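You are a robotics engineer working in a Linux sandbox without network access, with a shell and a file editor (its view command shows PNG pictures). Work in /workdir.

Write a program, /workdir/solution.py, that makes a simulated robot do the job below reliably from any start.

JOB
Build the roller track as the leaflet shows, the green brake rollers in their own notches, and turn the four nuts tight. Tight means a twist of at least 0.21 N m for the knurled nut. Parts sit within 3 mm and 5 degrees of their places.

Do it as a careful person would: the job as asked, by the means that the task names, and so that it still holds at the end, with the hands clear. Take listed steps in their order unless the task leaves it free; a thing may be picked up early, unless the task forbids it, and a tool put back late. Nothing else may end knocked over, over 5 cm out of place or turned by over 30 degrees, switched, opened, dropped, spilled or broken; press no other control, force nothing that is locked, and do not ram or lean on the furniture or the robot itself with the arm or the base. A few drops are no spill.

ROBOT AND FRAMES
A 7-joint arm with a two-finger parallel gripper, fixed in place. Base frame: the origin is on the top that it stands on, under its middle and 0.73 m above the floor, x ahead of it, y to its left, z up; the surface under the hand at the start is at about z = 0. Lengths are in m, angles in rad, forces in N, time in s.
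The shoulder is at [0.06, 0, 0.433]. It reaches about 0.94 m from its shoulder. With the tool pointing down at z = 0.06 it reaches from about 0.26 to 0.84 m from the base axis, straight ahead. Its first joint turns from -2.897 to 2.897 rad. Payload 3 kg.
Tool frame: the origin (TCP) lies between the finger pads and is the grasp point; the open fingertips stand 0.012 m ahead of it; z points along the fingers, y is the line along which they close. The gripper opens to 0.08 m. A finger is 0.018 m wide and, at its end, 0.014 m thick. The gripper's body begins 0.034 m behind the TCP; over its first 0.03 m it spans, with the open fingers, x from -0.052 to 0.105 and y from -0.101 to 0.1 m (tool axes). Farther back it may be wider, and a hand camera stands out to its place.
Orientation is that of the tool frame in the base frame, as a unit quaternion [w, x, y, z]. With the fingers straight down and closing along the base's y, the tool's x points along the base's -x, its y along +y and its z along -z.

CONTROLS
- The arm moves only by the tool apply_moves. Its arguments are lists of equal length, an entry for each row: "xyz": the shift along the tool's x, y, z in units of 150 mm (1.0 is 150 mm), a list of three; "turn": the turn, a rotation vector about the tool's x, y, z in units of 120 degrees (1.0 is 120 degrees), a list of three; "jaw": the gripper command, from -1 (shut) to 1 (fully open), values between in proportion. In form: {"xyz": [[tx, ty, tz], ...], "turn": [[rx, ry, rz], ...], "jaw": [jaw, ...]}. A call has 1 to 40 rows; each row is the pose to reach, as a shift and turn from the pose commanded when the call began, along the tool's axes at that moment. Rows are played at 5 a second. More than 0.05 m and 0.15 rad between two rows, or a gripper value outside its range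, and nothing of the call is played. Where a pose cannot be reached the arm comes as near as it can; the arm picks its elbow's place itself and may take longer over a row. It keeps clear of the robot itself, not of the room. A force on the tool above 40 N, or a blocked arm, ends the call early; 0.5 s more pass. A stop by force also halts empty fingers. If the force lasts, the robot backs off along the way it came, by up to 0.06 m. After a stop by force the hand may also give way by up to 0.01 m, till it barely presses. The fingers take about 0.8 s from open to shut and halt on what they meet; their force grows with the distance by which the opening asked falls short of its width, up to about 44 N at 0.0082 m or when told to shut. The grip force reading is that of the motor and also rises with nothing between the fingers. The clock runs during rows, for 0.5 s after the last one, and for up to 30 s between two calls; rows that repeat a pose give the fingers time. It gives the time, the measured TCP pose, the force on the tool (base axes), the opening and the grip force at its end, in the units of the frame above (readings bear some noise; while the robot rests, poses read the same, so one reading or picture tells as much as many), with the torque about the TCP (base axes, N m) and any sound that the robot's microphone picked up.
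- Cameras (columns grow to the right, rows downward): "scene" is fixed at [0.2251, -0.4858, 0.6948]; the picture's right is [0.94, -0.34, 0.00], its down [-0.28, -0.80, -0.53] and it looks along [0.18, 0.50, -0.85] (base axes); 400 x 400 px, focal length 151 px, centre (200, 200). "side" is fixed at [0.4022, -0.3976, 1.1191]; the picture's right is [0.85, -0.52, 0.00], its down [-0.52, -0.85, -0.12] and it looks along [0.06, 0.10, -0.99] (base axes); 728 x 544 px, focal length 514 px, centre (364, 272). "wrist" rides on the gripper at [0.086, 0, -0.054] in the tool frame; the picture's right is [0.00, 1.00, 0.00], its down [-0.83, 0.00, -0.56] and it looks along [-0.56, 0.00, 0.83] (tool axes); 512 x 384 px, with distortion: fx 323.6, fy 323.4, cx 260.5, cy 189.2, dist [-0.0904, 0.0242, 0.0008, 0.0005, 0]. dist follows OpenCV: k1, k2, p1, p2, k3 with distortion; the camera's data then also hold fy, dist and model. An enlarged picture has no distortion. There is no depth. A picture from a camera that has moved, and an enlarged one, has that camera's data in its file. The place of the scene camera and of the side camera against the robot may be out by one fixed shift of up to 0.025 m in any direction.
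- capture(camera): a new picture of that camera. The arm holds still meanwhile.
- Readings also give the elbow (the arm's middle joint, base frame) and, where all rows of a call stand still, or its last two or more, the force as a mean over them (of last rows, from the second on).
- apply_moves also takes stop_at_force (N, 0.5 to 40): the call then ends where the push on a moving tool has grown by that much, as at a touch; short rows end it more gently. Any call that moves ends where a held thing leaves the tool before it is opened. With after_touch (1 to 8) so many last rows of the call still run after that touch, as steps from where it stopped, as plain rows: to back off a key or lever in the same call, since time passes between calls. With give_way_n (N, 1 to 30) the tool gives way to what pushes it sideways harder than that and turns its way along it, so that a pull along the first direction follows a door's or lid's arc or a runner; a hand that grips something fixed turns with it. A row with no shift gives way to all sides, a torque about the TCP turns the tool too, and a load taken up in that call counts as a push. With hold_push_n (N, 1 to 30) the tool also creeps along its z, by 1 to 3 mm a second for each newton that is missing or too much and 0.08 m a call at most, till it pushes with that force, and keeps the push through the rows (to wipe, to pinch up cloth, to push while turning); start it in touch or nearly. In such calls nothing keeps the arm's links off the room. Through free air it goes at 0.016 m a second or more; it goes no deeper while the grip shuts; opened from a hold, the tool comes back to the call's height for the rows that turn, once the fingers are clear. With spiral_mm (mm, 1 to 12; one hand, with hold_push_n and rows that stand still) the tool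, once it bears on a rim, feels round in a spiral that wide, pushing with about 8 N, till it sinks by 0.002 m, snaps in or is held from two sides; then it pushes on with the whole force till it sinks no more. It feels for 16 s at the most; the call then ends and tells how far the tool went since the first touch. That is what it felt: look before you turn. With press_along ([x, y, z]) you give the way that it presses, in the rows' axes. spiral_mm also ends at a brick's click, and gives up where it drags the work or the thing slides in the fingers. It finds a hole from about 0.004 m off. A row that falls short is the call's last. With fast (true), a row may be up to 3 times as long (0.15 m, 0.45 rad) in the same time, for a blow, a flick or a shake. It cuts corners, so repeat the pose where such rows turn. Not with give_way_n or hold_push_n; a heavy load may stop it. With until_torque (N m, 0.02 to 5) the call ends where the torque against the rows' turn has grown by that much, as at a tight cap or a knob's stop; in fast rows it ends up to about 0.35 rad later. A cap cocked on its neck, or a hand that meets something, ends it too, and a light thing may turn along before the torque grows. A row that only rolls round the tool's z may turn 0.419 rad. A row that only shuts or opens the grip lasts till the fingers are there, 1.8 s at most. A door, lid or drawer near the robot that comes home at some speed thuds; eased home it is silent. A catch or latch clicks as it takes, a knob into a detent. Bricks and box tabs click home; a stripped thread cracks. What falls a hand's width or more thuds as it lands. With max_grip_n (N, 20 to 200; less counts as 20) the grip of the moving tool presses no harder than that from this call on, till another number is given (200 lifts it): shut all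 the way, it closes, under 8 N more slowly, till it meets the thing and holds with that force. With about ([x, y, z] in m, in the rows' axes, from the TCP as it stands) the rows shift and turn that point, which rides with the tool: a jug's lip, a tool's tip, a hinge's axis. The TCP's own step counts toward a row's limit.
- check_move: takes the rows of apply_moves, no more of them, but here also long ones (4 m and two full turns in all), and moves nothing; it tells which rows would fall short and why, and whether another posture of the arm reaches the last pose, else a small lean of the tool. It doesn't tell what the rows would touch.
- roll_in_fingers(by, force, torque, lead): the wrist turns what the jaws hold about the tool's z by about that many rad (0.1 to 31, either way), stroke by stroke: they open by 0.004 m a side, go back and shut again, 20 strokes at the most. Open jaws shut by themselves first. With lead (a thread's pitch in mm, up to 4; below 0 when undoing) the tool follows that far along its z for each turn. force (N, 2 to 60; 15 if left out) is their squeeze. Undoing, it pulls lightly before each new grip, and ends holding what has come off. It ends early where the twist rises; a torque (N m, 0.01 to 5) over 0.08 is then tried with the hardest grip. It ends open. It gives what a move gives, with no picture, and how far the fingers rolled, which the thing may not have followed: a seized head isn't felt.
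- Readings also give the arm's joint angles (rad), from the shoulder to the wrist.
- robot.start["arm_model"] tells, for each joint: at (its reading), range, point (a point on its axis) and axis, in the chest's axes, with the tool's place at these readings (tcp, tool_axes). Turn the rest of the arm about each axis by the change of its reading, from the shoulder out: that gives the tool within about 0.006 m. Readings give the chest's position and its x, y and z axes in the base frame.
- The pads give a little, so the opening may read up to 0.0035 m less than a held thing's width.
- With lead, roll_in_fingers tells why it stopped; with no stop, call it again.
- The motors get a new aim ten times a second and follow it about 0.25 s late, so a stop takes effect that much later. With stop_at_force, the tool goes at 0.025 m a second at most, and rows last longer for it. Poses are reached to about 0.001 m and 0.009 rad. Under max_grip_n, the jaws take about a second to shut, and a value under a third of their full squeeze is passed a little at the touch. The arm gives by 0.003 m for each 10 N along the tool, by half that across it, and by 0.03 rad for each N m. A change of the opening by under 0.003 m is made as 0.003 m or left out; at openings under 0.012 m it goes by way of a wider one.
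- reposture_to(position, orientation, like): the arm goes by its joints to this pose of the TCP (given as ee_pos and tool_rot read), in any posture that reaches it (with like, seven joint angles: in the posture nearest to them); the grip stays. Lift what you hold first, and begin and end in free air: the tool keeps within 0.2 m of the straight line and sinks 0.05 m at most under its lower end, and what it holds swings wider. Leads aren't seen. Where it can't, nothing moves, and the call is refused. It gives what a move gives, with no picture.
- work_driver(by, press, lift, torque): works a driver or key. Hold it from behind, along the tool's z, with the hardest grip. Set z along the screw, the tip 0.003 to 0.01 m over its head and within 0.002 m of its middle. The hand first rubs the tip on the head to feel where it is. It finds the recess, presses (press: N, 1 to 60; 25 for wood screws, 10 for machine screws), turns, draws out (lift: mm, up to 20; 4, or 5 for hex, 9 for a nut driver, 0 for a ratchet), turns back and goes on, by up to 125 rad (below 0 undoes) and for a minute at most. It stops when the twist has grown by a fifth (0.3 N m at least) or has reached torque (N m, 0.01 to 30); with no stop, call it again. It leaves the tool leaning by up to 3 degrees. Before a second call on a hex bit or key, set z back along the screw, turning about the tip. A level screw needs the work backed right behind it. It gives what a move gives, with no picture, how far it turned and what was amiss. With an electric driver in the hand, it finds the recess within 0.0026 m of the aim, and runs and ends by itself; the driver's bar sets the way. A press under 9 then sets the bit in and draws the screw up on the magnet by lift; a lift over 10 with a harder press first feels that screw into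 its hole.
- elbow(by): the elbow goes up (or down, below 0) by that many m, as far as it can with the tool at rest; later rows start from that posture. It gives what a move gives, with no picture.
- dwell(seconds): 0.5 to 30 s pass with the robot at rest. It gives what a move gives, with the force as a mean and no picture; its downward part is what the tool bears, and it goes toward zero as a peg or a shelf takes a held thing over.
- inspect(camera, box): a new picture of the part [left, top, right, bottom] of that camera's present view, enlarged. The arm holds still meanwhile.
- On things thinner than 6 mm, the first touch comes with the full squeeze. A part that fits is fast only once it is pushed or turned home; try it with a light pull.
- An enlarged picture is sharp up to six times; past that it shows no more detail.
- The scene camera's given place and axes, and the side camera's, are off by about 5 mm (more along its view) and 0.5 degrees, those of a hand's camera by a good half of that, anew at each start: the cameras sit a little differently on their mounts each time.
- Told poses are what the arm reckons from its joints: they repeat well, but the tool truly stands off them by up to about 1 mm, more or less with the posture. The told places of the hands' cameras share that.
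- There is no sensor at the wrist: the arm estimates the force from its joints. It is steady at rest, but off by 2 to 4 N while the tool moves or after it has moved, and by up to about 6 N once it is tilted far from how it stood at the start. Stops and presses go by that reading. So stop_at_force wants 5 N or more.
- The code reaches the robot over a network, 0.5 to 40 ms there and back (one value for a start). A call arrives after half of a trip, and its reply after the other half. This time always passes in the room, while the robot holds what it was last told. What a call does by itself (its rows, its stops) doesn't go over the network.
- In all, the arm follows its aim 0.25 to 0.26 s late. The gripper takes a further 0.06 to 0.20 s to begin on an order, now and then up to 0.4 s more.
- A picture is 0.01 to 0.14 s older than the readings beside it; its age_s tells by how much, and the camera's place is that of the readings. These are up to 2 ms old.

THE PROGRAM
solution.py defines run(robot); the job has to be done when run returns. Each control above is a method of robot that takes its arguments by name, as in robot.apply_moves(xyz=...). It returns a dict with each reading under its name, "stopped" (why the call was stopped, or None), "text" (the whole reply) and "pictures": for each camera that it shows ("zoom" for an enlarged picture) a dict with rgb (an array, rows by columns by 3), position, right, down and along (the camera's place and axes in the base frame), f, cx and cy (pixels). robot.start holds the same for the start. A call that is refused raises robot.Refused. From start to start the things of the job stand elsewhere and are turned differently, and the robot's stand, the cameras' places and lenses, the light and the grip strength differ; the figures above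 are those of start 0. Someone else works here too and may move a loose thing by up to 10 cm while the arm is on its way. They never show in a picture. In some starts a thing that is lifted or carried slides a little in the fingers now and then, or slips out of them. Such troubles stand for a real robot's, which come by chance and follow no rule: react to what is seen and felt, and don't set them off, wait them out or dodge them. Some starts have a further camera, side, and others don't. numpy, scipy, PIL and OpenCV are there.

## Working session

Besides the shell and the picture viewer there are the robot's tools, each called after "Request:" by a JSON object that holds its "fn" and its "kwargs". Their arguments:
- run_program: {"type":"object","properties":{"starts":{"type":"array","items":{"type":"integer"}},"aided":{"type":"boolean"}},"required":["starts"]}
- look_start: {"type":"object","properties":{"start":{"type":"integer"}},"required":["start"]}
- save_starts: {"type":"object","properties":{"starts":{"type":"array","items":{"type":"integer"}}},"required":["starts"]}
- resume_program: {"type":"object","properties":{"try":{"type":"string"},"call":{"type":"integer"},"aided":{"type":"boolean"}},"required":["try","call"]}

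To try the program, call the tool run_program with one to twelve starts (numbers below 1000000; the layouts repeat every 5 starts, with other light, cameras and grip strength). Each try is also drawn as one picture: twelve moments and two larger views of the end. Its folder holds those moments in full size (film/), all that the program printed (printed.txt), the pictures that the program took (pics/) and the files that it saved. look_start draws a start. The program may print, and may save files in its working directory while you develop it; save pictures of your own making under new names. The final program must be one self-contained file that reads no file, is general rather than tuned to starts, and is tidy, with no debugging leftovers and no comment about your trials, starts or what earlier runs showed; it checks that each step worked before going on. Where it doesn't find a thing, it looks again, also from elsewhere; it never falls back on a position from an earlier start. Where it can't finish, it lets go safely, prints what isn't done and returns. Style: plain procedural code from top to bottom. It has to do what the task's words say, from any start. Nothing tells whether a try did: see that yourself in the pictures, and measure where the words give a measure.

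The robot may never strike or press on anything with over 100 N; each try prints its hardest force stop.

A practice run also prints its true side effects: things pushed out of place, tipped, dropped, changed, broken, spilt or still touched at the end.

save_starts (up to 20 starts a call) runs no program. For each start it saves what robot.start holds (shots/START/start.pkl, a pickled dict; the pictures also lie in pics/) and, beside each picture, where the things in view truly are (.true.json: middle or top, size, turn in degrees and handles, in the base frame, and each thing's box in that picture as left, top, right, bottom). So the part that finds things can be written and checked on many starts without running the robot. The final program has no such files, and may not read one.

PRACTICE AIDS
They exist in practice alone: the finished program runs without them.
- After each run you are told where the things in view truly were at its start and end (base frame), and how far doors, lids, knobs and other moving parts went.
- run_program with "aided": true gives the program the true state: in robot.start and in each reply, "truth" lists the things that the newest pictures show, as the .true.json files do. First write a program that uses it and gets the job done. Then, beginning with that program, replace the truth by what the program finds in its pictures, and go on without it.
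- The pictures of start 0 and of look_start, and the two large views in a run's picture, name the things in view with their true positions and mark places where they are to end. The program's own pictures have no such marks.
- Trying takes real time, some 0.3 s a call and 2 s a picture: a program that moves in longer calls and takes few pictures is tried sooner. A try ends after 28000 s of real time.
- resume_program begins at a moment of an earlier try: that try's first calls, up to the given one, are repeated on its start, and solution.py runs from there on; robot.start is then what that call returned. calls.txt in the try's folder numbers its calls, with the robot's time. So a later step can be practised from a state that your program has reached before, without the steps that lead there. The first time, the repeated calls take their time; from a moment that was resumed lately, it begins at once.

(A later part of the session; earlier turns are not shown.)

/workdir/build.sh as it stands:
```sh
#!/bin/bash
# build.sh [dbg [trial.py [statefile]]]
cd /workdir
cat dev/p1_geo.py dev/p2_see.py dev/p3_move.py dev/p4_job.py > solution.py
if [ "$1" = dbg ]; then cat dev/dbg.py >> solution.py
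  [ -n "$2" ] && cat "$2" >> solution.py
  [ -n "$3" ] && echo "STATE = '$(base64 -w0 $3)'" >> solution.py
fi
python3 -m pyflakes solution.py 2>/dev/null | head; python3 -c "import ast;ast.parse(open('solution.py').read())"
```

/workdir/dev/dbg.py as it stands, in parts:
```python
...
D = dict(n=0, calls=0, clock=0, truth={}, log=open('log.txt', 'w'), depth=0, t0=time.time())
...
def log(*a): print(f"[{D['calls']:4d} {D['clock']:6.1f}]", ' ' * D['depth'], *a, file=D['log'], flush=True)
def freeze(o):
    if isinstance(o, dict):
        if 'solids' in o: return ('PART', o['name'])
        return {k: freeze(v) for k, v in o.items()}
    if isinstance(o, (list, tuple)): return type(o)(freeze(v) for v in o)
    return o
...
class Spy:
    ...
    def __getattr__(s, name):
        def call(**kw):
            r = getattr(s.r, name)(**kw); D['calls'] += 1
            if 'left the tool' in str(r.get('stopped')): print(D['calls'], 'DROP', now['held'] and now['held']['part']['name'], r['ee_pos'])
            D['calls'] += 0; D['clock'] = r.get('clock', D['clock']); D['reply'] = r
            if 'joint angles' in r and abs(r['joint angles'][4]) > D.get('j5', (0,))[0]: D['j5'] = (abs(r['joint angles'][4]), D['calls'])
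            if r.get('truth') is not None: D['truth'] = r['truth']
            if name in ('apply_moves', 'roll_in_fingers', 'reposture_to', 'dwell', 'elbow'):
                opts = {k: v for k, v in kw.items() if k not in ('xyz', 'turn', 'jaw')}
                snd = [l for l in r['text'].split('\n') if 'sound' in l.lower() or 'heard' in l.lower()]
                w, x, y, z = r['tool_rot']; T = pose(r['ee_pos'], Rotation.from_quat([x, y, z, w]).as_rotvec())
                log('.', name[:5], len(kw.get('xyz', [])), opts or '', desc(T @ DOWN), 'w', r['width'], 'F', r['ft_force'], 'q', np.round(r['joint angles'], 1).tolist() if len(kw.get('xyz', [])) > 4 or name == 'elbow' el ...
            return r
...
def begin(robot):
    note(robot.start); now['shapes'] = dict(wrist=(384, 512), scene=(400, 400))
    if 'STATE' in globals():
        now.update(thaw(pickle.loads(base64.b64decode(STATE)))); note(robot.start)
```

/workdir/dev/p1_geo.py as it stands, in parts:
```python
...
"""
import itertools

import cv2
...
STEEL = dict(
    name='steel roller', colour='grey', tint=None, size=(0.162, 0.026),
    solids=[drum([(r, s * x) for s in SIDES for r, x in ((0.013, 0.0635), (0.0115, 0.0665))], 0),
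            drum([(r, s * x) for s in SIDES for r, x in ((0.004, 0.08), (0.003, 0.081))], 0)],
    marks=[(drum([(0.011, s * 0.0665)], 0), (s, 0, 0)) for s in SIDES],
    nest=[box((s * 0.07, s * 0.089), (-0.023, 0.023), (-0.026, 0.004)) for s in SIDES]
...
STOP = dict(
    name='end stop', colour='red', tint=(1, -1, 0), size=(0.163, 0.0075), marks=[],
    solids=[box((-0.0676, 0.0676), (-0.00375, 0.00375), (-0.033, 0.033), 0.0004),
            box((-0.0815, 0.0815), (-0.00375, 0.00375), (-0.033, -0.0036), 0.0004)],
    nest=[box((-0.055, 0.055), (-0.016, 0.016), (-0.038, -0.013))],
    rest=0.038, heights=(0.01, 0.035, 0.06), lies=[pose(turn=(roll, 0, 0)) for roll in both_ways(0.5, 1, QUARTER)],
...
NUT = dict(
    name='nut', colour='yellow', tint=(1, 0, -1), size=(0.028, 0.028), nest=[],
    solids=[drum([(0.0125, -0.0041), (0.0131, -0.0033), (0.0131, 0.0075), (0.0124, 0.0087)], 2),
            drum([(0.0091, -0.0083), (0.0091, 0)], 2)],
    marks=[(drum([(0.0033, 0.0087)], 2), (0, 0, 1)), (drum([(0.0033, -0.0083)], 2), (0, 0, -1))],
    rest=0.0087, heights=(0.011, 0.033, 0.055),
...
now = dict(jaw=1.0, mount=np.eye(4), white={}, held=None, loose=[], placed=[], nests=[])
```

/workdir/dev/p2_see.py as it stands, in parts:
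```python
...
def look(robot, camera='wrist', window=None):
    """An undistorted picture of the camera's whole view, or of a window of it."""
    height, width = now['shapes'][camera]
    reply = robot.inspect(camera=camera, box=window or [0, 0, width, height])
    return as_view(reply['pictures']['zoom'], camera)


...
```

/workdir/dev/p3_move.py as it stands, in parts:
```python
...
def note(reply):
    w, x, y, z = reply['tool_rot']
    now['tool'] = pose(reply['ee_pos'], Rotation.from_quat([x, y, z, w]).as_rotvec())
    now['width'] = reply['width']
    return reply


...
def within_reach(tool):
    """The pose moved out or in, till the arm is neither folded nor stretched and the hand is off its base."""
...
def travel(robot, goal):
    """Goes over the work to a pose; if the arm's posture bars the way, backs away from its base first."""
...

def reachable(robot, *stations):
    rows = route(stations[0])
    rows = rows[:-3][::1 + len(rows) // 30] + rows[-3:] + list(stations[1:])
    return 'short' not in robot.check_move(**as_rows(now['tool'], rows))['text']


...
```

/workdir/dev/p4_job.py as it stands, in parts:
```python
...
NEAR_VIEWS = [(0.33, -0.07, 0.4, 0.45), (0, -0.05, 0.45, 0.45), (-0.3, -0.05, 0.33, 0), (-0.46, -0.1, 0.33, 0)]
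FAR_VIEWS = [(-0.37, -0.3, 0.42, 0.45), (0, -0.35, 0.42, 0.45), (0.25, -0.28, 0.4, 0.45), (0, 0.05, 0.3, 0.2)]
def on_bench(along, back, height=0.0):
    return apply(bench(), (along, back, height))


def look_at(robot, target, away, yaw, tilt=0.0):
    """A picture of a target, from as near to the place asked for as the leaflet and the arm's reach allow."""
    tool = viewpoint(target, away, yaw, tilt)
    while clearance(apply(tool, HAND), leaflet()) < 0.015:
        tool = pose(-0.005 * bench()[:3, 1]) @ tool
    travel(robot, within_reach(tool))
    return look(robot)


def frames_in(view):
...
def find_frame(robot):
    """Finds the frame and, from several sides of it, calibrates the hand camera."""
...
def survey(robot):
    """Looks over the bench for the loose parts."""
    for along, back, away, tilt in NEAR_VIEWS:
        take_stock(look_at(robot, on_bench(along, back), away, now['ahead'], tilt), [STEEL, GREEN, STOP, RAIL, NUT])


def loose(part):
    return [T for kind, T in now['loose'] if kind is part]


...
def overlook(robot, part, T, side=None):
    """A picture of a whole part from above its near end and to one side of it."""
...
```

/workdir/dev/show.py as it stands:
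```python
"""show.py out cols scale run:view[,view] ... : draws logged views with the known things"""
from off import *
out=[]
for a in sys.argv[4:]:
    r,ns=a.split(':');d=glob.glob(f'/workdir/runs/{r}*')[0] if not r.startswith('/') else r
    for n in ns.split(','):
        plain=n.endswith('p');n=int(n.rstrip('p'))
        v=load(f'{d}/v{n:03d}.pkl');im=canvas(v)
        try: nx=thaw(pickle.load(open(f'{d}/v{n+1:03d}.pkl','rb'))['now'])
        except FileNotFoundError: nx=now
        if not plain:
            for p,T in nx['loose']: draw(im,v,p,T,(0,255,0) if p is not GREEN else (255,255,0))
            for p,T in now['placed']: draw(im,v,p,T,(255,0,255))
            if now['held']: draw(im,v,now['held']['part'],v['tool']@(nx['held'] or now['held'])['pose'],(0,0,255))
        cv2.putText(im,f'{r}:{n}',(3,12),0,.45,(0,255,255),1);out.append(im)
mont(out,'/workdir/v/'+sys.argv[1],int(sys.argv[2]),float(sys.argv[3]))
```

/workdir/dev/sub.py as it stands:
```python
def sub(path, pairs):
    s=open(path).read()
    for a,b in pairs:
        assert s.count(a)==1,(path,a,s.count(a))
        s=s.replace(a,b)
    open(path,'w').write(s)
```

```bash
cd /workdir; ./lg 041 149 175 160 | grep -v "^\[[ 0-9.]*\] \. " | grep "view [0-9]\|FOUND\|handiest" | head -10; cd dev; python3 show.py a.png 3 0.8 041:$(../lg 041 149 175 160 | grep -o "view [0-9]*" | sed -n '2,4p' | cut -c6- | sed 's/$/p/' | paste -sd,)
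```

```text
[ 152 477.1] view 19 wrist
[ 154 481.7] view 20 wrist
[ 156 483.3] view 21 wrist
[ 158 484.9] view 22 wrist
[ 158 484.9] FOUND ([242.2,-276.9,26.5,104.5,0.1,-46.3],('end s',[242,-277,26],15,46,[0,0,0]))
[ 158 484.9] handiest False None
[ 160 516.6] view 23 wrist
[ 162 522.9] view 24 wrist
[ 164 524.4] view 25 wrist
[ 166 526.0] view 26 wrist
```

View /workdir/v/a.png

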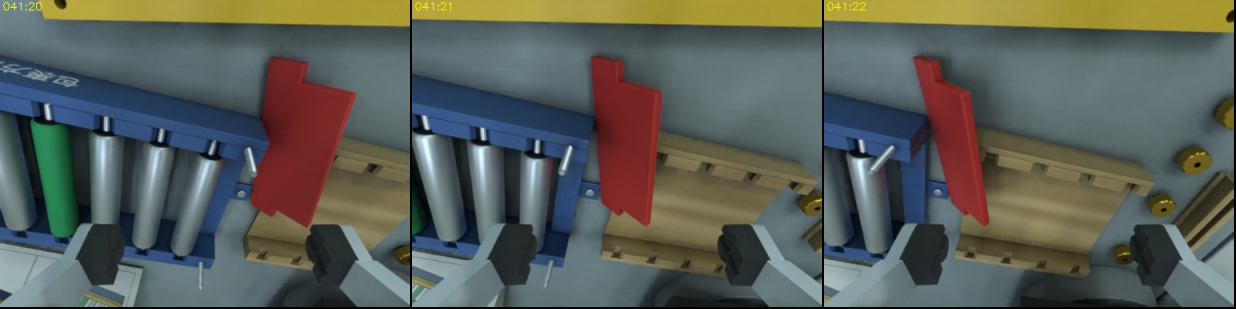

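```bash
cd /workdir; (echo "UPTO='none'; KINDS=('rail','nut')"; cat dev/t_d.py) > dev/t_x.py; ./build.sh dbg dev/t_x.py; mkdir -p dev/old7; cp dev/p*.py dev/old7/
```

```text
(no output)
```

Request:
{"fn": "run_program", "kwargs": {"starts": [0,1,2,3,4], "aided": true}}

```text
start 0: the program ran to its end; ended at 793 s after 388 calls; force stops 0; side effects: none; picture: runs/042_start0/film.png
truly, at the start (base frame, m): steel roller middle [0.213, -0.208, 0.026], turned 0.0 degrees; steel roller middle [0.783, -0.208, 0.026], turned 0.0 degrees; steel roller middle [0.121, -0.208, 0.026], turned 0.0 degrees; green brake roller middle [0.829, -0.208, 0.026], turned 0.0 degrees; steel roller middle [0.737, -0.208, 0.026], turned 0.0 degrees; steel roller middle [0.075, -0.208, 0.026], turned 0.0 degrees; green brake roller middle [0.875, -0.208, 0.026], turned 0.0 degrees; steel roller middle [0.167, -0.208, 0.026], turned 0.0 degrees; end stop middle [-0.045, -0.25, 0.038], turned 0.0 degrees; guide rail middle [0.331, -0.405, 0.009], turned 6.0 degrees; guide rail middle [0.637, -0.343, 0.009], turned -1.0 degrees; knurled nut middle [-0.02, -0.379, 0.009], turned -91.0 degrees; knurled nut middle [0.08, -0.354, 0.009], turned -57.0 degrees; knurled nut middle [0.024, -0.289, 0.009], turned -117.0 degrees; knurled nut middle [0.006, -0.226, 0.009], turned -89.0 degrees; track leaflet middle [0.439, 0.022, 0.133], turned -1.0 degrees
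truly, at the end (base frame, m): steel roller middle [0.484, -0.205, 0.036], turned 0.0 degrees; steel roller middle [0.525, -0.205, 0.036], turned 0.0 degrees; steel roller middle [0.193, -0.214, 0.025], turned -148.0 degrees; green brake roller middle [0.568, -0.204, 0.036], turned 0.0 degrees; steel roller middle [0.609, -0.205, 0.036], turned 0.0 degrees; steel roller middle [0.357, -0.204, 0.036], turned 0.0 degrees; green brake roller middle [0.442, -0.205, 0.036], turned 0.0 degrees; steel roller middle [0.399, -0.204, 0.036], turned 0.0 degrees; end stop middle [-0.045, -0.25, 0.038], turned 0.0 degrees; guide rail middle [0.331, -0.405, 0.009], turned 6.0 degrees; guide rail middle [0.637, -0.343, 0.009], turned -1.0 degrees; knurled nut middle [-0.02, -0.379, 0.009], turned -91.0 degrees; knurled nut middle [0.08, -0.354, 0.009], turned -57.0 degrees; knurled nut middle [0.024, -0.289, 0.009], turned -117.0 degrees; knurled nut middle [0.006, -0.226, 0.009], turned -89.0 degrees; track leaflet middle [0.439, 0.022, 0.133], turned -1.0 degrees
232 DROP steel roller [0.2242, -0.207, 0.1117]
FAILED steel roller None 388
clock 792.7 calls 388 views 108 real 1288 j5 (1.847, 345)

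start 1: the program ran to its end; ended at 356 s after 269 calls; force stops 0; side effects: none; picture: runs/042_start1/film.png
truly, at the start (base frame, m): steel roller middle [0.213, -0.208, 0.026], turned 0.0 degrees; steel roller middle [0.783, -0.208, 0.026], turned 0.0 degrees; steel roller middle [0.121, -0.208, 0.026], turned 0.0 degrees; green brake roller middle [0.829, -0.208, 0.026], turned 0.0 degrees; steel roller middle [0.737, -0.208, 0.026], turned 0.0 degrees; steel roller middle [0.075, -0.208, 0.026], turned 0.0 degrees; green brake roller middle [0.875, -0.208, 0.026], turned 0.0 degrees; steel roller middle [0.167, -0.208, 0.026], turned 0.0 degrees; end stop middle [-0.045, -0.25, 0.038], turned 0.0 degrees; guide rail middle [0.377, -0.415, 0.009], turned 1.0 degrees; guide rail middle [0.644, -0.357, 0.009], turned 5.0 degrees; knurled nut middle [0.155, -0.348, 0.009], turned -115.0 degrees; knurled nut middle [0.067, -0.37, 0.009], turned -63.0 degrees; knurled nut middle [0.021, -0.286, 0.009], turned -83.0 degrees; knurled nut middle [-0.002, -0.151, 0.009], turned -66.0 degrees; track leaflet middle [0.419, 0.027, 0.133], turned -5.0 degrees
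truly, at the end (base frame, m): steel roller middle [0.483, -0.205, 0.036], turned 0.0 degrees; steel roller middle [0.525, -0.204, 0.036], turned 0.0 degrees; steel roller middle [0.357, -0.207, 0.037], turned 0.0 degrees; green brake roller middle [0.568, -0.206, 0.036], turned 0.0 degrees; steel roller middle [0.61, -0.207, 0.036], turned 0.0 degrees; steel roller middle [0.315, -0.205, 0.036], turned 0.0 degrees; green brake roller middle [0.441, -0.206, 0.036], turned 0.0 degrees; steel roller middle [0.399, -0.204, 0.037], turned 0.0 degrees; end stop middle [-0.045, -0.25, 0.038], turned 0.0 degrees; guide rail middle [0.377, -0.415, 0.009], turned 1.0 degrees; guide rail middle [0.644, -0.357, 0.009], turned 5.0 degrees; knurled nut middle [0.155, -0.348, 0.009], turned -115.0 degrees; knurled nut middle [0.067, -0.37, 0.009], turned -63.0 degrees; knurled nut middle [0.021, -0.286, 0.009], turned -83.0 degrees; knurled nut middle [-0.002, -0.151, 0.009], turned -66.0 degrees; track leaflet middle [0.419, 0.027, 0.133], turned -5.0 degrees
FAILED end stop None 269
clock 356.0 calls 269 views 59 real 603 j5 (0.698, 12)

start 2: the program ran to its end; ended at 600 s after 402 calls; force stops 2, the hardest at 54 N; side effects: none; picture: runs/042_start2/film.png
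truly, at the start (base frame, m): steel roller middle [0.213, -0.208, 0.026], turned 0.0 degrees; steel roller middle [0.783, -0.208, 0.026], turned 0.0 degrees; steel roller middle [0.121, -0.208, 0.026], turned 0.0 degrees; green brake roller middle [0.829, -0.208, 0.026], turned 0.0 degrees; steel roller middle [0.737, -0.208, 0.026], turned 0.0 degrees; steel roller middle [0.075, -0.208, 0.026], turned 0.0 degrees; green brake roller middle [0.875, -0.208, 0.026], turned 0.0 degrees; steel roller middle [0.167, -0.208, 0.026], turned 0.0 degrees; end stop middle [-0.045, -0.25, 0.038], turned 0.0 degrees; guide rail middle [0.256, -0.392, 0.009], turned 13.0 degrees; guide rail middle [0.726, -0.342, 0.009], turned -2.0 degrees; knurled nut middle [0.018, -0.32, 0.009], turned -85.0 degrees; knurled nut middle [0.015, -0.374, 0.009], turned -110.0 degrees; knurled nut middle [0.015, -0.255, 0.009], turned -73.0 degrees; knurled nut middle [0.011, -0.156, 0.009], turned -111.0 degrees; track leaflet middle [0.572, 0.057, 0.133], turned -5.0 degrees
truly, at the end (base frame, m): steel roller middle [0.483, -0.205, 0.036], turned 0.0 degrees; steel roller middle [0.525, -0.205, 0.036], turned 0.0 degrees; steel roller middle [0.357, -0.204, 0.036], turned 0.0 degrees; green brake roller middle [0.568, -0.204, 0.036], turned 0.0 degrees; steel roller middle [0.609, -0.204, 0.037], turned 0.0 degrees; steel roller middle [0.315, -0.204, 0.036], turned 0.0 degrees; green brake roller middle [0.441, -0.206, 0.036], turned 0.0 degrees; steel roller middle [0.399, -0.205, 0.036], turned 0.0 degrees; end stop middle [0.639, -0.205, 0.048], turned 0.0 degrees; guide rail middle [0.39, -0.315, 0.01], turned 2.0 degrees; guide rail middle [0.476, -0.124, 0.054], turned 0.0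 degrees; knurled nut middle [0.018, -0.32, 0.009], turned -85.0 degrees; knurled nut middle [0.015, -0.374, 0.009], turned -110.0 degrees; knurled nut middle [0.015, -0.255, 0.009], turned -73.0 degrees; knurled nut middle [0.011, -0.156, 0.009], turned -111.0 degrees
273 DROP rail [0.699, -0.3183, 0.1138]
333 DROP rail [0.435, -0.3066, 0.1128]
FAILED rail (314, [380, -332, 112]) 402
clock 599.6 calls 402 views 96 real 930 j5 (2.056, 185)

start 3: the program ran to its end; ended at 1730 s after 927 calls; force stops 0; side effects: none; picture: runs/042_start3/film.png
truly, at the start (base frame, m): steel roller middle [0.213, -0.208, 0.026], turned 0.0 degrees; steel roller middle [0.783, -0.208, 0.026], turned 0.0 degrees; steel roller middle [0.121, -0.208, 0.026], turned 0.0 degrees; green brake roller middle [0.829, -0.208, 0.026], turned 0.0 degrees; steel roller middle [0.737, -0.208, 0.026], turned 0.0 degrees; steel roller middle [0.075, -0.208, 0.026], turned 0.0 degrees; green brake roller middle [0.875, -0.208, 0.026], turned 0.0 degrees; steel roller middle [0.167, -0.208, 0.026], turned 0.0 degrees; end stop middle [-0.045, -0.25, 0.038], turned 0.0 degrees; guide rail middle [0.254, -0.381, 0.009], turned 9.0 degrees; guide rail middle [0.689, -0.389, 0.009], turned 13.0 degrees; knurled nut middle [0.02, -0.406, 0.009], turned -85.0 degrees; knurled nut middle [-0.005, -0.29, 0.009], turned -92.0 degrees; knurled nut middle [0.023, -0.207, 0.009], turned -111.0 degrees; knurled nut middle [0.009, -0.142, 0.009], turned -52.0 degrees; track leaflet middle [0.399, 0.074, 0.133], turned 8.0 degrees
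truly, at the end (base frame, m): steel roller middle [0.483, -0.206, 0.037], turned 0.0 degrees; steel roller middle [0.525, -0.206, 0.036], turned 0.0 degrees; steel roller middle [0.358, -0.207, 0.036], turned 0.0 degrees; green brake roller middle [0.567, -0.206, 0.037], turned 0.0 degrees; steel roller middle [0.609, -0.206, 0.036], turned 0.0 degrees; steel roller middle [0.315, -0.205, 0.036], turned 0.0 degrees; green brake roller middle [0.441, -0.207, 0.036], turned 0.0 degrees; steel roller middle [0.4, -0.206, 0.036], turned 0.0 degrees; end stop middle [0.638, -0.205, 0.048], turned 0.0 degrees; guide rail middle [0.474, -0.286, 0.054], turned 0.0 degrees; guide rail middle [0.475, -0.123, 0.054], turned 0.0 degrees; knurled nut middle [0.289, -0.286, 0.071], turned -75.0 degrees; knurled nut middle [0.289, -0.124, 0.071], turned -48.0 degrees; knurled nut middle [0.661, -0.286, 0.071], turned -20.0 degrees; knurled nut middle [0.661, -0.124, 0.071], turned 178.0 degrees; track leaflet middle [0.399, 0.074, 0.133], turned 8.0 degrees
590 DROP nut [0.0621, -0.258, 0.1059]
clock 1730.2 calls 927 views 126 real 2163 j5 (1.45, 818)

start 4: the program ran to its end; ended at 1559 s after 861 calls; force stops 0; side effects: none; picture: runs/042_start4/film.png
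truly, at the start (base frame, m): steel roller middle [0.213, -0.208, 0.026], turned 0.0 degrees; steel roller middle [0.783, -0.208, 0.026], turned 0.0 degrees; steel roller middle [0.121, -0.208, 0.026], turned 0.0 degrees; green brake roller middle [0.829, -0.208, 0.026], turned 0.0 degrees; steel roller middle [0.737, -0.208, 0.026], turned 0.0 degrees; steel roller middle [0.075, -0.208, 0.026], turned 0.0 degrees; green brake roller middle [0.875, -0.208, 0.026], turned 0.0 degrees; steel roller middle [0.167, -0.208, 0.026], turned 0.0 degrees; end stop middle [-0.045, -0.25, 0.038], turned 0.0 degrees; guide rail middle [0.321, -0.403, 0.009], turned 2.0 degrees; guide rail middle [0.726, -0.335, 0.009], turned 4.0 degrees; knurled nut middle [0.011, -0.324, 0.009], turned -121.0 degrees; knurled nut middle [0.101, -0.341, 0.009], turned -99.0 degrees; knurled nut middle [0.024, -0.266, 0.009], turned -79.0 degrees; knurled nut middle [0.008, -0.17, 0.009], turned -89.0 degrees; track leaflet middle [0.53, 0.041, 0.133], turned -9.0 degrees
truly, at the end (base frame, m): steel roller middle [0.483, -0.204, 0.036], turned 0.0 degrees; steel roller middle [0.525, -0.205, 0.036], turned 0.0 degrees; steel roller middle [0.357, -0.205, 0.036], turned 0.0 degrees; green brake roller middle [0.567, -0.204, 0.036], turned 0.0 degrees; steel roller middle [0.609, -0.205, 0.036], turned 0.0 degrees; steel roller middle [0.315, -0.205, 0.036], turned 0.0 degrees; green brake roller middle [0.441, -0.204, 0.036], turned 0.0 degrees; steel roller middle [0.399, -0.205, 0.036], turned 0.0 degrees; end stop middle [0.639, -0.206, 0.048], turned 0.0 degrees; guide rail middle [0.474, -0.286, 0.054], turned 0.0 degrees; guide rail middle [0.474, -0.124, 0.054], turned 0.0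 degrees; knurled nut middle [0.289, -0.124, 0.071], turned -128.0 degrees; knurled nut middle [0.289, -0.286, 0.071], turned -90.0 degrees; knurled nut middle [0.661, -0.286, 0.071], turned 12.0 degrees; knurled nut middle [0.661, -0.124, 0.071], turned -172.0 degrees; track leaflet middle [0.53, 0.041, 0.133], turned -9.0 degrees
clock 1558.8 calls 861 views 115 real 1894 j5 (2.035, 191)
```

```bash
cd /workdir; grep "RESULT\|passed its limit at [4-9][0-9]" runs/042_*/log.txt | cut -c10-210 | sed 's/, /,/g; s/.log.txt//'
```

```text
start0:[ 388  792.7]  RESULT steel roller False None 1 [None]
start1:[ 269  356.0]  RESULT end stop False None 1 [None]
start2:[ 168  167.6]    . apply 2  [872.0,-209.9,33.0,90.1,0.4,-25.9] w 0.0252 F [1.7,0.7,-0.1] q  stopped in row 2: the force on the tool passed its limit at 54 N (the readings are from
start2:[ 302  373.9]  RESULT rail True (274,[600,-233,112]) 1 [([729,-345,9],-3,0,[1,1,-2])]
start2:[ 325  417.6]    . apply 9  [357.0,-342.6,57.8,7.7,0.0,-0.2] w 0.0799 F [1.2,1.5,-0.6] q [1.5,-0.8,-2.5,2.3,-1.3,0.4,-0.1] stopped in row 9: the force on the tool passed its
start2:[ 402  599.6]  RESULT rail False (314,[380,-332,112]) 9 [([358,-344,9],8,0,[1,1,-1]),([390,-315,10],2,90,[0,0,-2]),([390,-315,10],2,90,[0,0,-2])]
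start3:[ 333  428.1]  RESULT rail True (279,[638,-278,112]) 2 [([622,-320,10],1,90,[-3,-1,0]),([499,-419,9],11,0,[1,0,0])]
start3:[ 372  490.6]  RESULT rail True (347,[286,-370,112]) 1 [([279,-377,9],8,0,[0,-1,-1])]
start3:[ 466  745.1]  RESULT nut True (384,[198,-325,106]) 1 [([174,-338,9],-71,0,[0,-1,0])]
start3:[ 560  953.7]  RESULT nut True (478,[23,-282,106]) 1 [([-4,-290,9],-92,0,[0,-1,0])]
start3:[ 767 1384.5]  RESULT nut True (572,[20,-223,62]) 4 [([23,-211,9],-113,0,[0,0,0]),([48,-213,12],-38,166,[0,-1,0]),([189,-417,13],-84,90,[0,-1,-1])]
start3:[ 927 1730.2]  RESULT nut True (802,[277,-340,106]) 2 [([190,-392,9],31,0,[0,-1,0]),([278,-343,9],35,0,[0,-1,0])]
start4:[ 298  360.9]  RESULT rail True (272,[574,-208,112]) 1 [([564,-223,81],1,8,[0,1,-1])]
start4:[ 336  423.9]  RESULT rail True (310,[321,-403,112]) 1 [([322,-404,9],3,0,[0,0,-1])]
start4:[ 425  616.5]  RESULT nut True (348,[131,-331,106]) 1 [([105,-339,9],-91,0,[0,0,0])]
start4:[ 512  809.9]  RESULT nut True (437,[188,-252,106]) 1 [([171,-259,14],-108,0,[0,1,0])]
start4:[ 695 1198.2]  RESULT nut True (524,[122,-269,106]) 3 [([109,-261,18],-2,90,[0,1,-2]),([196,-408,12],33,45,[1,0,0]),([377,-401,9],25,0,[1,0,0])]
start4:[ 861 1558.8]  RESULT nut True (732,[265,-404,77]) 2 [([266,-405,9],-157,0,[0,0,0]),([266,-405,9],-157,0,[0,-1,0])]
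```

```bash
cd /workdir; grep "stock" runs/042_start1/log.txt | head -4 | cut -c1-330; ./lg 042_start1 225 269 160 | grep -v "^\[[ 0-9.]*\] \. " | grep -A14 "install (,end" | head -24
```

```text
[  13   21.2]   stock (view7, (steel roller, green roller, end stop, rail, nut)) steel [736, -207, 26, 90]; steel [784, -206, 24, 91]; green [876, -207, 26, 90]; green [830, -207, 25, 90]; end s [1066, -338, 38, 2]; rail [673, -355, 9, 5]
[  15   26.2]   stock (view8, (steel roller, green roller, end stop, rail, nut)) steel [736, -207, 26, 90]; steel [784, -206, 24, 91]; green [876, -207, 26, 90]; green [830, -207, 25, 90]; end s [1066, -338, 38, 2]; rail [377, -414, 9, 1]; rail [644, -357, 9, 5]
[  17   31.2]   stock (view9, (steel roller, green roller, end stop, rail, nut)) steel [736, -207, 26, 90]; steel [784, -206, 24, 91]; green [876, -207, 26, 90]; green [830, -207, 25, 90]; end s [1066, -338, 38, 2]; rail [377, -414, 9, 1]; rail [644, -357, 9, 5]; steel [167, -206, 24, 90]; steel [213, -206, 25, 90]; steel [120, 
[  19   35.4]   stock (view10, (steel roller, green roller, end stop, rail, nut)) steel [736, -207, 26, 90]; steel [784, -206, 24, 91]; green [876, -207, 26, 90]; green [830, -207, 25, 90]; end s [1066, -338, 38, 2]; rail [377, -414, 9, 1]; rail [644, -357, 9, 5]; steel [167, -206, 24, 90]; steel [213, -206, 25, 90]; steel [75, 
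[ 235 259.5] install (,end stop,[163.7,0.0,49.0,90.0,0.0,0.0])
[ 235 259.5] locate (,end stop,[1066.2,-337.6,38.0,2.2,0.0,-1.8])
[ 237 263.9] view 43 wrist
[ 237 263.9] stock (view43,(end stop)) end s [-46,-249,38,90]
[ 237 263.9] <- locate (None,None)
[ 237 263.9] search (,end stop,[1066.2,-337.6,38.0,2.2,0.0,-1.8])
[ 239 267.6] view 44 wrist
[ 239 267.6] detect_astray ((view44),end stop,[1066.2,-337.6,35.0,0.0,0.0,0.0],1.5,0.35)
[ 239 267.6] <- detect_astray ([1028.5,-316.2,7.6,1.7,2.3,-116.1])
[ 239 267.6] examine (,end stop,[1028.5,-316.2,7.6,1.7,2.3,-116.1])
[ 241 273.4] view 45 wrist
[ 243 275.2] view 46 wrist
[ 245 276.7] view 47 wrist
[ 245 276.7] detect_astray ((view45,view46,view47),end stop,[1028.5,-316.2,7.6,1.7,2.3,-116.1],0.09075,0.45)
[ 245 276.7] <- detect_astray ()
```

```bash
cd /workdir; ./lg 042_start0 232 262 170 | grep -v "^\[[ 0-9.]*\] \. " | grep "view [0-9]\|<- detect\|examine (" | head -14; cd dev; python3 show.py a.png 4 0.75 042_start0:$(../lg 042_start0 232 262 160 | grep -o "view [0-9]*" | sed -n '1,4p' | cut -c6- | sed 's/$/p/' | paste -sd,)
```

```text
[ 235 230.8] view 37 wrist
[ 235 230.8] <- detect_astray ([193.0,-212.0,24.3,111.4,6.3,-0.0])
[ 235 230.8] examine (,steel roller,[193.0,-212.0,24.3,111.4,6.3,-0.0])
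[ 237 243.4] view 38 wrist
[ 239 245.0] view 39 wrist
[ 241 246.6] view 40 wrist
[ 241 246.6] <- detect_astray ([192.9,-213.2,25.3,112.1,6.9,-0.6])
[ 243 272.3] view 41 wrist
[ 245 273.9] view 42 wrist
[ 247 275.8] view 43 wrist
[ 247 275.8] <- detect_astray ([193.0,-213.1,25.9,112.1,6.6,-0.6])
[ 249 302.0] view 44 wrist
[ 251 303.6] view 45 wrist
[ 253 305.3] view 46 wrist
```

View /workdir/v/a.png

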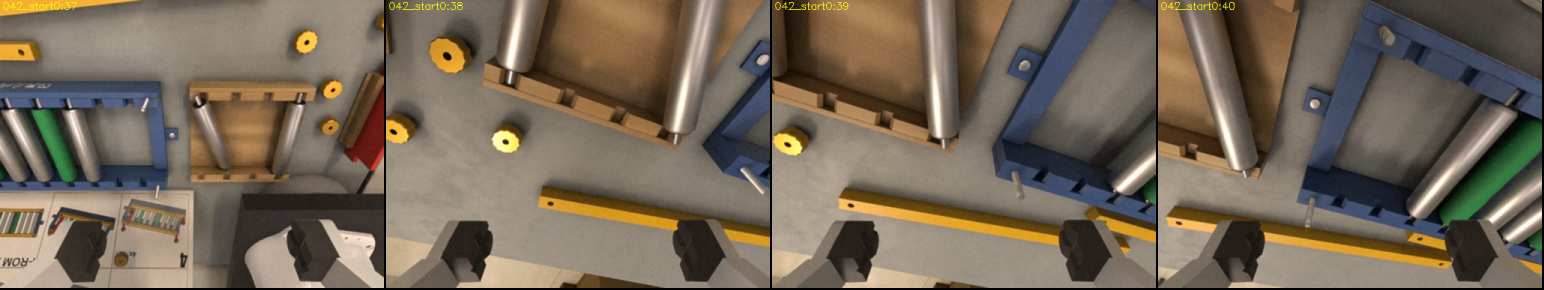

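```bash
cd /workdir; ./lg 042_start2 1 326 220 | grep " q \[" | sed 's/ F \[[^]]*\]//; s/ w [0-9.]*//; s/stopped in row/ST/; s/ \. apply//' | awk '{print}' | cut -c1-105 | awk 'NR>=28 && NR<=46 || NR>=72' | head -60
```

```text
[ 76 115.8] 12 s15 [523.5,-205.2,57.1,90.2,0.1,-0.1] q [2.0,-0.9,-2.5,2.2,-1.2,0.5,-1.2] 
[ 79 122.1] 25 s9 [524.1,-205.3,40.2,89.7,-0.0,-0.2] q [2.0,-0.9,-2.5,2.1,-1.2,0.5,-1.2] ST 22: TOUCH
[ 84 128.6] 11 [252.8,-245.6,153.8,89.8,-0.1,0.1] q [1.1,-0.2,-2.3,2.9,-1.0,0.2,-1.7] 
[ 87 131.6] 5 [217.7,-210.1,65.3,90.2,-0.7,7.0] q [1.2,-0.6,-2.5,2.7,-1.8,0.5,-1.2] 
[ 92 136.4] 8 s9 [212.9,-208.9,29.8,90.2,-0.3,7.2] q [1.2,-0.8,-2.6,2.7,-1.9,0.6,-1.1] 
[ 95 141.0] 11 [482.3,-206.3,112.4,89.8,-0.4,0.1] q [1.6,-0.8,-2.2,2.3,-1.3,0.6,-1.2] 
[ 97 144.2] 12 s15 [482.5,-205.9,57.1,89.7,-0.0,-0.2] q [1.7,-0.9,-2.4,2.2,-1.4,0.6,-1.1] 
[ 98 148.9] 25 s9 [482.8,-205.8,40.3,89.7,-0.2,-0.1] q [1.7,-1.0,-2.4,2.2,-1.4,0.6,-1.1] ST 21: TOUCH
[ 103 155.1] 13 [814.6,-220.8,153.0,89.7,-0.2,-0.1] q [2.4,-1.4,-2.2,0.9,-1.0,1.2,-1.6] 
[ 161 159.9] 7 [858.5,-210.0,62.6,90.4,0.4,-26.3] q [2.4,-1.6,-2.2,0.9,-1.2,0.6,-1.5] 
[ 162 161.4] . elbow 0 {'by': 0.1} [858.3,-209.3,61.8,89.9,0.1,-26.5] q [2.6,-1.4,-2.7,1.0,-0.5,0.4,-1.7]
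[ 166 165.8] 8 s9 [873.2,-209.9,30.3,90.2,-0.0,-26.1] q [2.7,-1.7,-2.6,0.5,-0.6,0.6,-1.8] ST 8: TOUCH
[ 169 171.5] 17 [440.0,-203.1,110.7,89.4,-0.2,0.1] q [1.8,-0.6,-2.5,2.5,-1.1,0.4,-1.2] 
[ 171 174.6] 11 s15 [440.5,-206.1,57.1,90.0,-0.2,0.0] q [1.8,-0.8,-2.5,2.4,-1.4,0.4,-1.1] 
[ 172 179.0] 24 s9 [441.0,-206.1,43.4,90.2,-0.6,-0.0] q [1.8,-0.9,-2.5,2.3,-1.4,0.5,-1.1] ST 19: TOUCH
[ 177 184.8] 9 [215.6,-263.7,152.7,89.8,-0.0,-0.2] q [0.9,-0.2,-2.3,2.9,-1.1,0.2,-1.8] 
[ 180 188.2] 6 [170.3,-207.9,64.8,89.7,-0.9,7.2] q [1.1,-0.6,-2.5,2.8,-1.9,0.5,-1.2] 
[ 185 193.2] 8 s9 [166.5,-208.2,29.9,89.7,-0.1,6.5] q [1.1,-0.8,-2.6,2.7,-2.1,0.6,-1.1] 
[ 188 197.5] 10 [398.7,-204.0,111.2,90.0,0.2,0.2] q [1.4,-0.8,-2.2,2.5,-1.4,0.6,-1.1] 
[ 273 319.3] 8 [699.0,-318.3,113.8,-1.8,-0.2,-0.6] q [2.2,-1.1,-2.4,1.4,-0.8,0.9,-0.0] ST 4: the held thi
[ 276 325.1] 14 [664.4,-475.8,399.7,89.8,-0.0,-0.2] q [2.0,-1.1,-2.1,0.9,-0.8,1.6,-2.0] 
[ 278 330.1] 14 [567.3,-435.1,198.4,-2.3,0.1,-0.2] q [1.8,-0.9,-2.3,1.7,-0.8,0.9,-0.2] 
[ 280 331.6] 5 [570.8,-340.5,198.1,-2.5,-0.2,0.0] q [1.8,-0.8,-2.3,1.9,-0.8,0.8,-0.1] 
[ 282 333.2] 5 [573.7,-245.9,198.1,-2.1,0.2,0.1] q [1.8,-0.7,-2.2,2.1,-0.8,0.8,0.1] 
[ 285 348.0] 9 [728.2,-347.0,54.5,-3.0,-0.1,-0.3] q [2.3,-1.4,-2.5,1.0,-0.9,1.0,-0.1] 
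[ 286 349.1] . elbow 0 {'by': 0.1} [727.9,-347.4,54.2,-3.0,-0.1,-0.3] q [2.4,-1.3,-2.7,1.1,-0.5,0.9,-0.2]
[ 292 355.6] 8 s9 [728.3,-346.1,17.4,-3.0,0.1,0.2] q [2.3,-1.5,-2.5,0.9,-0.8,1.0,-0.1] 
[ 295 360.5] 13 [476.0,-125.1,113.1,-0.2,-0.0,-0.1] q [1.9,-0.6,-2.4,2.5,-1.1,0.4,0.5] 
[ 298 370.4] 40 s9 [475.0,-124.5,61.9,-0.2,-0.2,0.0] q [2.0,-0.8,-2.5,2.4,-1.4,0.4,0.7] ST 38: TOUCH
[ 303 378.3] 18 [94.9,-479.4,194.9,12.7,-0.2,0.1] q [0.6,-0.5,-2.2,2.4,-0.8,0.6,-1.2] 
[ 306 380.8] 9 [254.9,-391.2,51.9,13.4,-0.0,0.1] q [1.2,-0.8,-2.5,2.3,-1.4,0.4,-0.4] 
[ 310 385.0] 8 s9 [255.8,-392.5,18.5,13.1,0.0,0.0] q [1.2,-0.9,-2.5,2.3,-1.5,0.5,-0.3] 
[ 313 388.9] 7 [412.6,-316.6,111.6,3.4,0.2,-0.3] q [1.4,-0.8,-2.3,2.3,-1.2,0.6,0.0] heard: thud
[ 316 395.1] 14 [410.8,-501.5,398.9,89.8,-0.4,-0.1] q [1.0,-0.8,-1.7,1.8,-0.9,1.3,-2.0] 
[ 318 399.6] 13 [211.3,-459.7,194.9,7.6,-0.2,-0.4] q [0.7,-0.7,-2.0,2.4,-1.0,0.7,-0.7] 
[ 320 401.1] 5 [199.6,-365.4,195.5,7.7,0.3,0.0] q [0.4,-0.5,-1.8,2.7,-1.0,0.6,-0.6] 
[ 322 403.0] 5 [193.8,-283.9,196.5,7.1,-0.0,0.1] q [0.1,-0.3,-1.4,2.9,-0.9,0.4,-0.6] 
[ 325 417.6] 9 [357.0,-342.6,57.8,7.7,0.0,-0.2] q [1.5,-0.8,-2.5,2.3,-1.3,0.4,-0.1] ST 9: the force on th
```

```bash
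cd /workdir; ./lg 042_start2 1 40 220 | grep " q \[" | sed 's/ F \[[^]]*\]//; s/ w [0-9.]*//; s/stopped in row/ST/; s/ \. apply//' | cut -c1-105 | head -14; echo; ./lg 042_start1 1 24 220 | grep " q \[" | sed 's/ F \[[^]]*\]//; s/ w [0-9.]*//; s/stopped in row/ST/; s/ \. apply//' | cut -c1-105 | sed -n 7,12p;  grep -h "^\[ 325" runs/042_start2/log.txt | cut -c100-400; for d in runs/03[389]_* runs/042*; do echo -n "$(basename $d): "; grep -o "q \[[^]]*\]" $d/log.txt | awk -F'[][,]' '{if ($4<-1.6||$4>1.6) n++; m++} END {printf "%d/%d  ", n, m}'; done
```

```text
[ 2 3.6] 15 [478.5,-203.2,380.0,90.4,25.7,0.0] q [0.1,-0.2,-0.4,2.5,-0.7,0.8,-1.4] 
[ 4 8.3] 20 [534.3,-192.5,240.1,-42.4,17.0,0.2] q [-0.0,0.3,-0.4,2.1,0.3,1.0,0.1] 
[ 6 10.4] 8 [369.4,-206.7,174.8,-0.1,0.2,-0.0] q [-0.2,0.1,-0.4,2.8,0.2,0.2,-0.7] 
[ 8 13.8] 14 [571.1,-243.6,157.8,89.7,0.2,0.2] q [-0.4,0.5,-0.0,2.1,0.0,0.5,-2.0] 
[ 10 16.2] 9 [359.5,-244.5,157.3,90.1,-0.2,-0.2] q [-0.7,0.2,-0.0,2.7,0.0,0.2,-2.3] 
[ 12 21.0] 16 [803.5,-281.6,310.0,89.6,25.4,-0.0] q [-0.2,0.9,-0.2,1.1,-0.3,1.1,-1.7] 
[ 14 26.0] 12 [473.4,-268.2,358.2,90.0,26.0,0.0] q [-0.2,-0.1,-0.3,2.5,-0.7,0.7,-1.5] 
[ 16 31.0] 12 [173.4,-354.8,220.2,89.8,0.3,-0.2] q [-0.1,-0.1,-1.2,2.8,-0.3,0.4,-2.6] 
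[ 18 35.7] 7 [13.7,-403.3,217.6,89.7,-0.3,0.2] q [0.1,-0.1,-1.9,2.7,-0.3,0.4,-3.0] 
[ 20 44.7] 25 [774.2,-247.1,153.8,89.7,-0.2,0.0] q [2.4,-1.2,-2.4,1.2,-0.8,1.1,-1.6] 
[ 23 48.5] 6 [736.5,-208.0,63.7,89.7,0.5,-0.2] q [2.3,-1.2,-2.4,1.4,-0.9,0.9,-1.4] 
[ 27 53.5] 9 s9 [736.8,-210.4,32.4,89.7,-0.2,0.0] q [2.3,-1.3,-2.5,1.3,-0.9,0.9,-1.4] 
[ 30 57.3] 7 [607.9,-206.8,112.1,89.6,-0.1,-0.1] q [2.0,-0.9,-2.4,2.0,-1.0,0.7,-1.3] 
[ 32 60.3] 11 s15 [608.0,-206.0,57.7,89.7,0.5,-0.3] q [2.1,-1.0,-2.5,1.9,-1.1,0.6,-1.3] 

[ 14 26.2] 12 [475.1,-267.8,358.7,90.0,25.7,-0.4] q [-0.7,-0.1,0.2,2.5,-0.6,0.7,-1.6] 
[ 16 31.2] 12 [174.1,-353.6,219.8,90.0,0.1,-0.1] q [-0.8,-0.1,-0.4,2.8,-0.1,0.4,-2.8] 
[ 18 35.4] 7 [15.2,-404.8,220.1,89.7,-0.1,0.2] q [-1.0,0.0,-0.7,2.7,0.0,0.4,-3.3] 
[ 20 43.5] 25 [775.3,-244.6,150.5,90.4,0.3,0.2] q [-0.3,1.0,-0.1,1.2,0.1,0.9,-1.9] 
[ 23 46.6] 5 [737.7,-207.8,64.2,89.9,-0.2,-0.3] q [-0.2,1.1,-0.1,1.4,0.1,0.7,-1.9] 
5, -0.8, -2.5, 2.3, -1.3, 0.4, -0.1] stopped in row 9: the force on the tool passed its limit at 40 N (the readings are from after the stop); the commanded pose is now the measured one 
033_start29: 0/171  033_start30: 0/242  033_start31: 0/246  033_start32: 1/78  033_start33: 0/241  033_start34: 0/67  033_start35: 0/275  033_start36: 3/257  038_start1: 0/52  038_start2: 59/67  038_start3: 1/108  038_start4: 11/71  039_start1: 0/105  039_start2: 94/107  039_start3: 0/93  039_start4: 82/101  042_start0: 36/121  042_start1: 0/73  042_start2: 108/119  042_start3: 0/314  042_start4: 67/292  
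```

```bash
cd /workdir/dev; python3 - <<'EOF'
from sub import sub
sub('p3_move.py',[("""    now['width'] = reply['width']
    return reply
""","""    now['width'], now['reply'] = reply['width'], reply
    return reply
"""),
('''def reachable(robot, *stations):''','''def untwist(robot):
    """With the upper arm near upright the first and third joints can wind against each other; this unwinds them."""
    reply = now['reply']
    first, second, third, *others = reply['joint angles']
    if abs(second) < 0.35 and abs(third) > 0.6:
        with contextlib.suppress(robot.Refused):
            like = [first + third, second * np.cos(third), 0, *others]
            note(robot.reposture_to(position=reply['ee_pos'], orientation=reply['tool_rot'], like=like))


def reachable(robot, *stations):''')])
sub('p1_geo.py',[("import itertools\n","import contextlib\nimport itertools\n")])
sub('p4_job.py',[("""    travel(robot, within_reach(tool))
    return look(robot)
""","""    travel(robot, within_reach(tool))
    untwist(robot)
    return look(robot)
""")])
s=open('dbg.py').read()
s=s.replace("return {k: freeze(v) for k, v in o.items()}","return {k: freeze(v) for k, v in o.items() if k != 'reply'}")
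s=s.replace("or name == 'elbow' else","or name != 'apply_moves' else")
s=s.replace("            r = getattr(s.r, name)(**kw); D['calls'] += 1\n","            try: r = getattr(s.r, name)(**kw)\n            except s.Refused as e: log('REFUSED', name, str(e)[:200]); raise\n            D['calls'] += 1\n")
open('dbg.py','w').write(s)
EOF
cat > t_u.py <<'EOF'
def trial(robot):
    begin(robot)
    find_frame(robot); survey(robot)
    for k in range(2):
        for along, back, away, tilt in NEAR_VIEWS + FAR_VIEWS:
            look_at(robot, on_bench(along, back), away, now['ahead'], tilt)
    for T in loose(NUT) + loose(STOP) + loose(STEEL): overlook(robot, NUT if T[2, 3] < .015 else STEEL, T)
EOF
cd ..; ./build.sh dbg dev/t_u.py
```

```text
(no output)
```

Request:
{"fn": "run_program", "kwargs": {"starts": [2], "aided": true}}

```text
start 2: the program ran to its end; ended at 118 s after 76 calls; force stops 0; side effects: none; picture: runs/043_start2/film.png
truly, at the start (base frame, m): steel roller middle [0.213, -0.208, 0.026], turned 0.0 degrees; steel roller middle [0.783, -0.208, 0.026], turned 0.0 degrees; steel roller middle [0.121, -0.208, 0.026], turned 0.0 degrees; green brake roller middle [0.829, -0.208, 0.026], turned 0.0 degrees; steel roller middle [0.737, -0.208, 0.026], turned 0.0 degrees; steel roller middle [0.075, -0.208, 0.026], turned 0.0 degrees; green brake roller middle [0.875, -0.208, 0.026], turned 0.0 degrees; steel roller middle [0.167, -0.208, 0.026], turned 0.0 degrees; end stop middle [-0.045, -0.25, 0.038], turned 0.0 degrees; guide rail middle [0.256, -0.392, 0.009], turned 13.0 degrees; guide rail middle [0.726, -0.342, 0.009], turned -2.0 degrees; knurled nut middle [0.018, -0.32, 0.009], turned -85.0 degrees; knurled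 nut middle [0.015, -0.374, 0.009], turned -110.0 degrees; knurled nut middle [0.015, -0.255, 0.009], turned -73.0 degrees; knurled nut middle [0.011, -0.156, 0.009], turned -111.0 degrees; track leaflet middle [0.572, 0.057, 0.133], turned -5.0 degrees
truly, at the end (base frame, m): steel roller middle [0.213, -0.208, 0.026], turned 0.0 degrees; steel roller middle [0.783, -0.208, 0.026], turned 0.0 degrees; steel roller middle [0.121, -0.208, 0.026], turned 0.0 degrees; green brake roller middle [0.829, -0.208, 0.026], turned 0.0 degrees; steel roller middle [0.737, -0.208, 0.026], turned 0.0 degrees; steel roller middle [0.075, -0.208, 0.026], turned 0.0 degrees; green brake roller middle [0.875, -0.208, 0.026], turned 0.0 degrees; steel roller middle [0.167, -0.208, 0.026], turned 0.0 degrees; end stop middle [-0.045, -0.25, 0.038], turned 0.0 degrees; guide rail middle [0.256, -0.392, 0.009], turned 13.0 degrees; guide rail middle [0.726, -0.342, 0.009], turned -2.0 degrees; knurled nut middle [0.018, -0.32, 0.009], turned -85.0 degrees; knurled nut middle [0.015, -0.374, 0.009], turned -110.0 degrees; knurled nut middle [0.015, -0.255, 0.009], turned -73.0 degrees; knurled nut middle [0.011, -0.156, 0.009], turned -111.0 degrees
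clock 117.9 calls 76 views 37 real 112 j5 (0.721, 14)
```

```bash
cd /workdir; ./lg 043_start2 12 200 260 | grep " q \[\|REFUSED" | sed 's/ F \[[^]]*\]//; s/ w [0-9.]*//; s/stopped in row/ST/; s/ \. apply//; s/{.*}//' | cut -c1-135 | head -40
```

```text
[ 12 20.6] 16 [803.4,-282.1,309.7,89.5,25.4,-0.2] q [-0.2,0.9,-0.2,1.1,-0.3,1.1,-1.7] 
[ 14 25.9] 12 [474.0,-268.5,359.8,90.1,25.9,-0.1] q [-0.2,-0.1,-0.3,2.5,-0.7,0.7,-1.5] 
[ 16 31.0] 12 [173.0,-354.7,220.6,90.0,0.2,0.5] q [-0.2,-0.1,-1.1,2.8,-0.3,0.4,-2.6] 
[ 17 33.3] . repos 0  [172.8,-354.9,220.9,89.9,0.1,0.4] q [-1.1,-0.
[ 19 38.0] 7 [13.7,-403.9,219.1,90.2,-0.0,0.2] q [-1.2,0.0,-0.5,2.7,0.0,0.4,-3.3] 
[ 21 46.5] 25 [804.5,-284.0,310.7,89.7,25.7,-0.1] q [-0.4,0.9,0.2,1.1,-0.6,1.1,-1.6] 
[ 23 49.4] 12 [473.6,-266.5,359.2,89.7,25.8,-0.1] q [-0.6,-0.1,0.1,2.5,-0.6,0.7,-1.6] 
[ 25 52.4] 12 [173.5,-354.4,219.2,89.6,0.3,-0.0] q [-0.7,-0.1,-0.6,2.8,-0.1,0.4,-2.8] 
[ 27 54.3] 7 [13.7,-404.5,219.5,90.0,-0.1,0.1] q [-0.9,0.0,-0.8,2.7,0.1,0.4,-3.3] 
[ 28 56.2] . repos 0  [13.9,-404.5,220.0,90.0,-0.1,0.1] q [-1.5,0.0
[ 30 58.3] 8 [103.5,-511.8,329.3,89.9,25.8,0.2] q [-1.4,-0.1,-0.1,2.6,-0.2,0.1,-2.9] 
[ 32 61.5] 13 [473.1,-563.2,329.7,89.7,25.8,-0.1] q [-1.1,0.4,0.2,1.8,-0.6,0.6,-2.0] 
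[ 34 64.3] 10 [722.9,-489.8,310.9,90.2,25.8,0.0] q [-0.7,0.9,0.2,1.0,-0.6,1.0,-1.9] 
[ 36 67.7] 14 [475.0,-196.7,205.8,89.7,11.4,-0.2] q [-0.7,0.2,0.3,2.6,-0.6,0.4,-1.5] 
[ 38 70.8] 13 [804.0,-281.7,309.7,90.0,25.8,0.1] q [-0.4,0.9,0.2,1.1,-0.7,1.1,-1.6] 
[ 40 73.8] 12 [473.4,-266.7,358.8,89.7,25.8,-0.1] q [-0.7,-0.1,0.2,2.5,-0.6,0.7,-1.6] 
[ 42 76.8] 12 [173.7,-354.2,218.6,90.0,0.2,0.0] q [-0.8,-0.1,-0.5,2.8,-0.1,0.4,-2.8] 
[ 44 78.7] 7 [13.7,-403.3,219.6,89.8,-0.1,-0.1] q [-1.0,0.0,-0.7,2.7,0.1,0.4,-3.3] 
[ 45 80.4] . repos 0  [14.0,-403.2,219.4,89.8,0.0,0.0] q [-1.3,0.0,-0.3,2.7,0.0,0.4
[ 47 82.6] 8 [103.0,-512.7,329.7,89.6,25.5,-0.1] q [-1.3,-0.1,-0.2,2.6,-0.2,0.2,-2.8] 
[ 49 85.7] 13 [473.7,-561.3,329.1,90.0,26.0,0.0] q [-0.9,0.4,0.0,1.9,-0.6,0.6,-2.0] 
[ 51 88.5] 10 [722.4,-490.4,310.0,89.8,25.9,0.0] q [-0.6,0.9,0.1,1.0,-0.5,1.0,-1.9] 
[ 53 91.8] 14 [474.1,-199.3,207.3,90.2,11.4,0.0] q [-0.6,0.2,0.1,2.6,-0.6,0.4,-1.5] 
[ 55 96.0] 18 [-27.2,-342.5,133.7,89.4,-0.1,-0.1] q [-2.1,0.3,0.2,2.8,-0.5,0.1,-3.0] 
[ 57 97.7] 6 [-109.3,-243.0,134.4,89.8,0.1,-0.1] q [-2.3,0.2,-0.0,3.0,-0.6,-0.0,-3.3] 
[ 59 99.3] 5 [-22.7,-290.7,135.4,90.2,-0.2,0.2] q [-2.0,0.2,-0.0,2.9,-0.6,0.0,-3.0] 
[ 65 107.8] 27 [773.9,-246.2,148.7,90.0,0.1,0.2] q [-0.6,1.1,0.5,1.2,-0.5,1.0,-1.7] 
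[ 69 113.6] 19 [216.1,-259.9,151.1,90.0,0.0,-0.2] q [-1.6,0.1,0.4,3.0,-0.7,0.1,-2.1] 
[ 73 116.5] 5 [174.9,-283.8,152.0,90.0,0.2,0.0] q [-1.7,0.1,0.4,3.0,-0.6,0.1,-2.3] 
```

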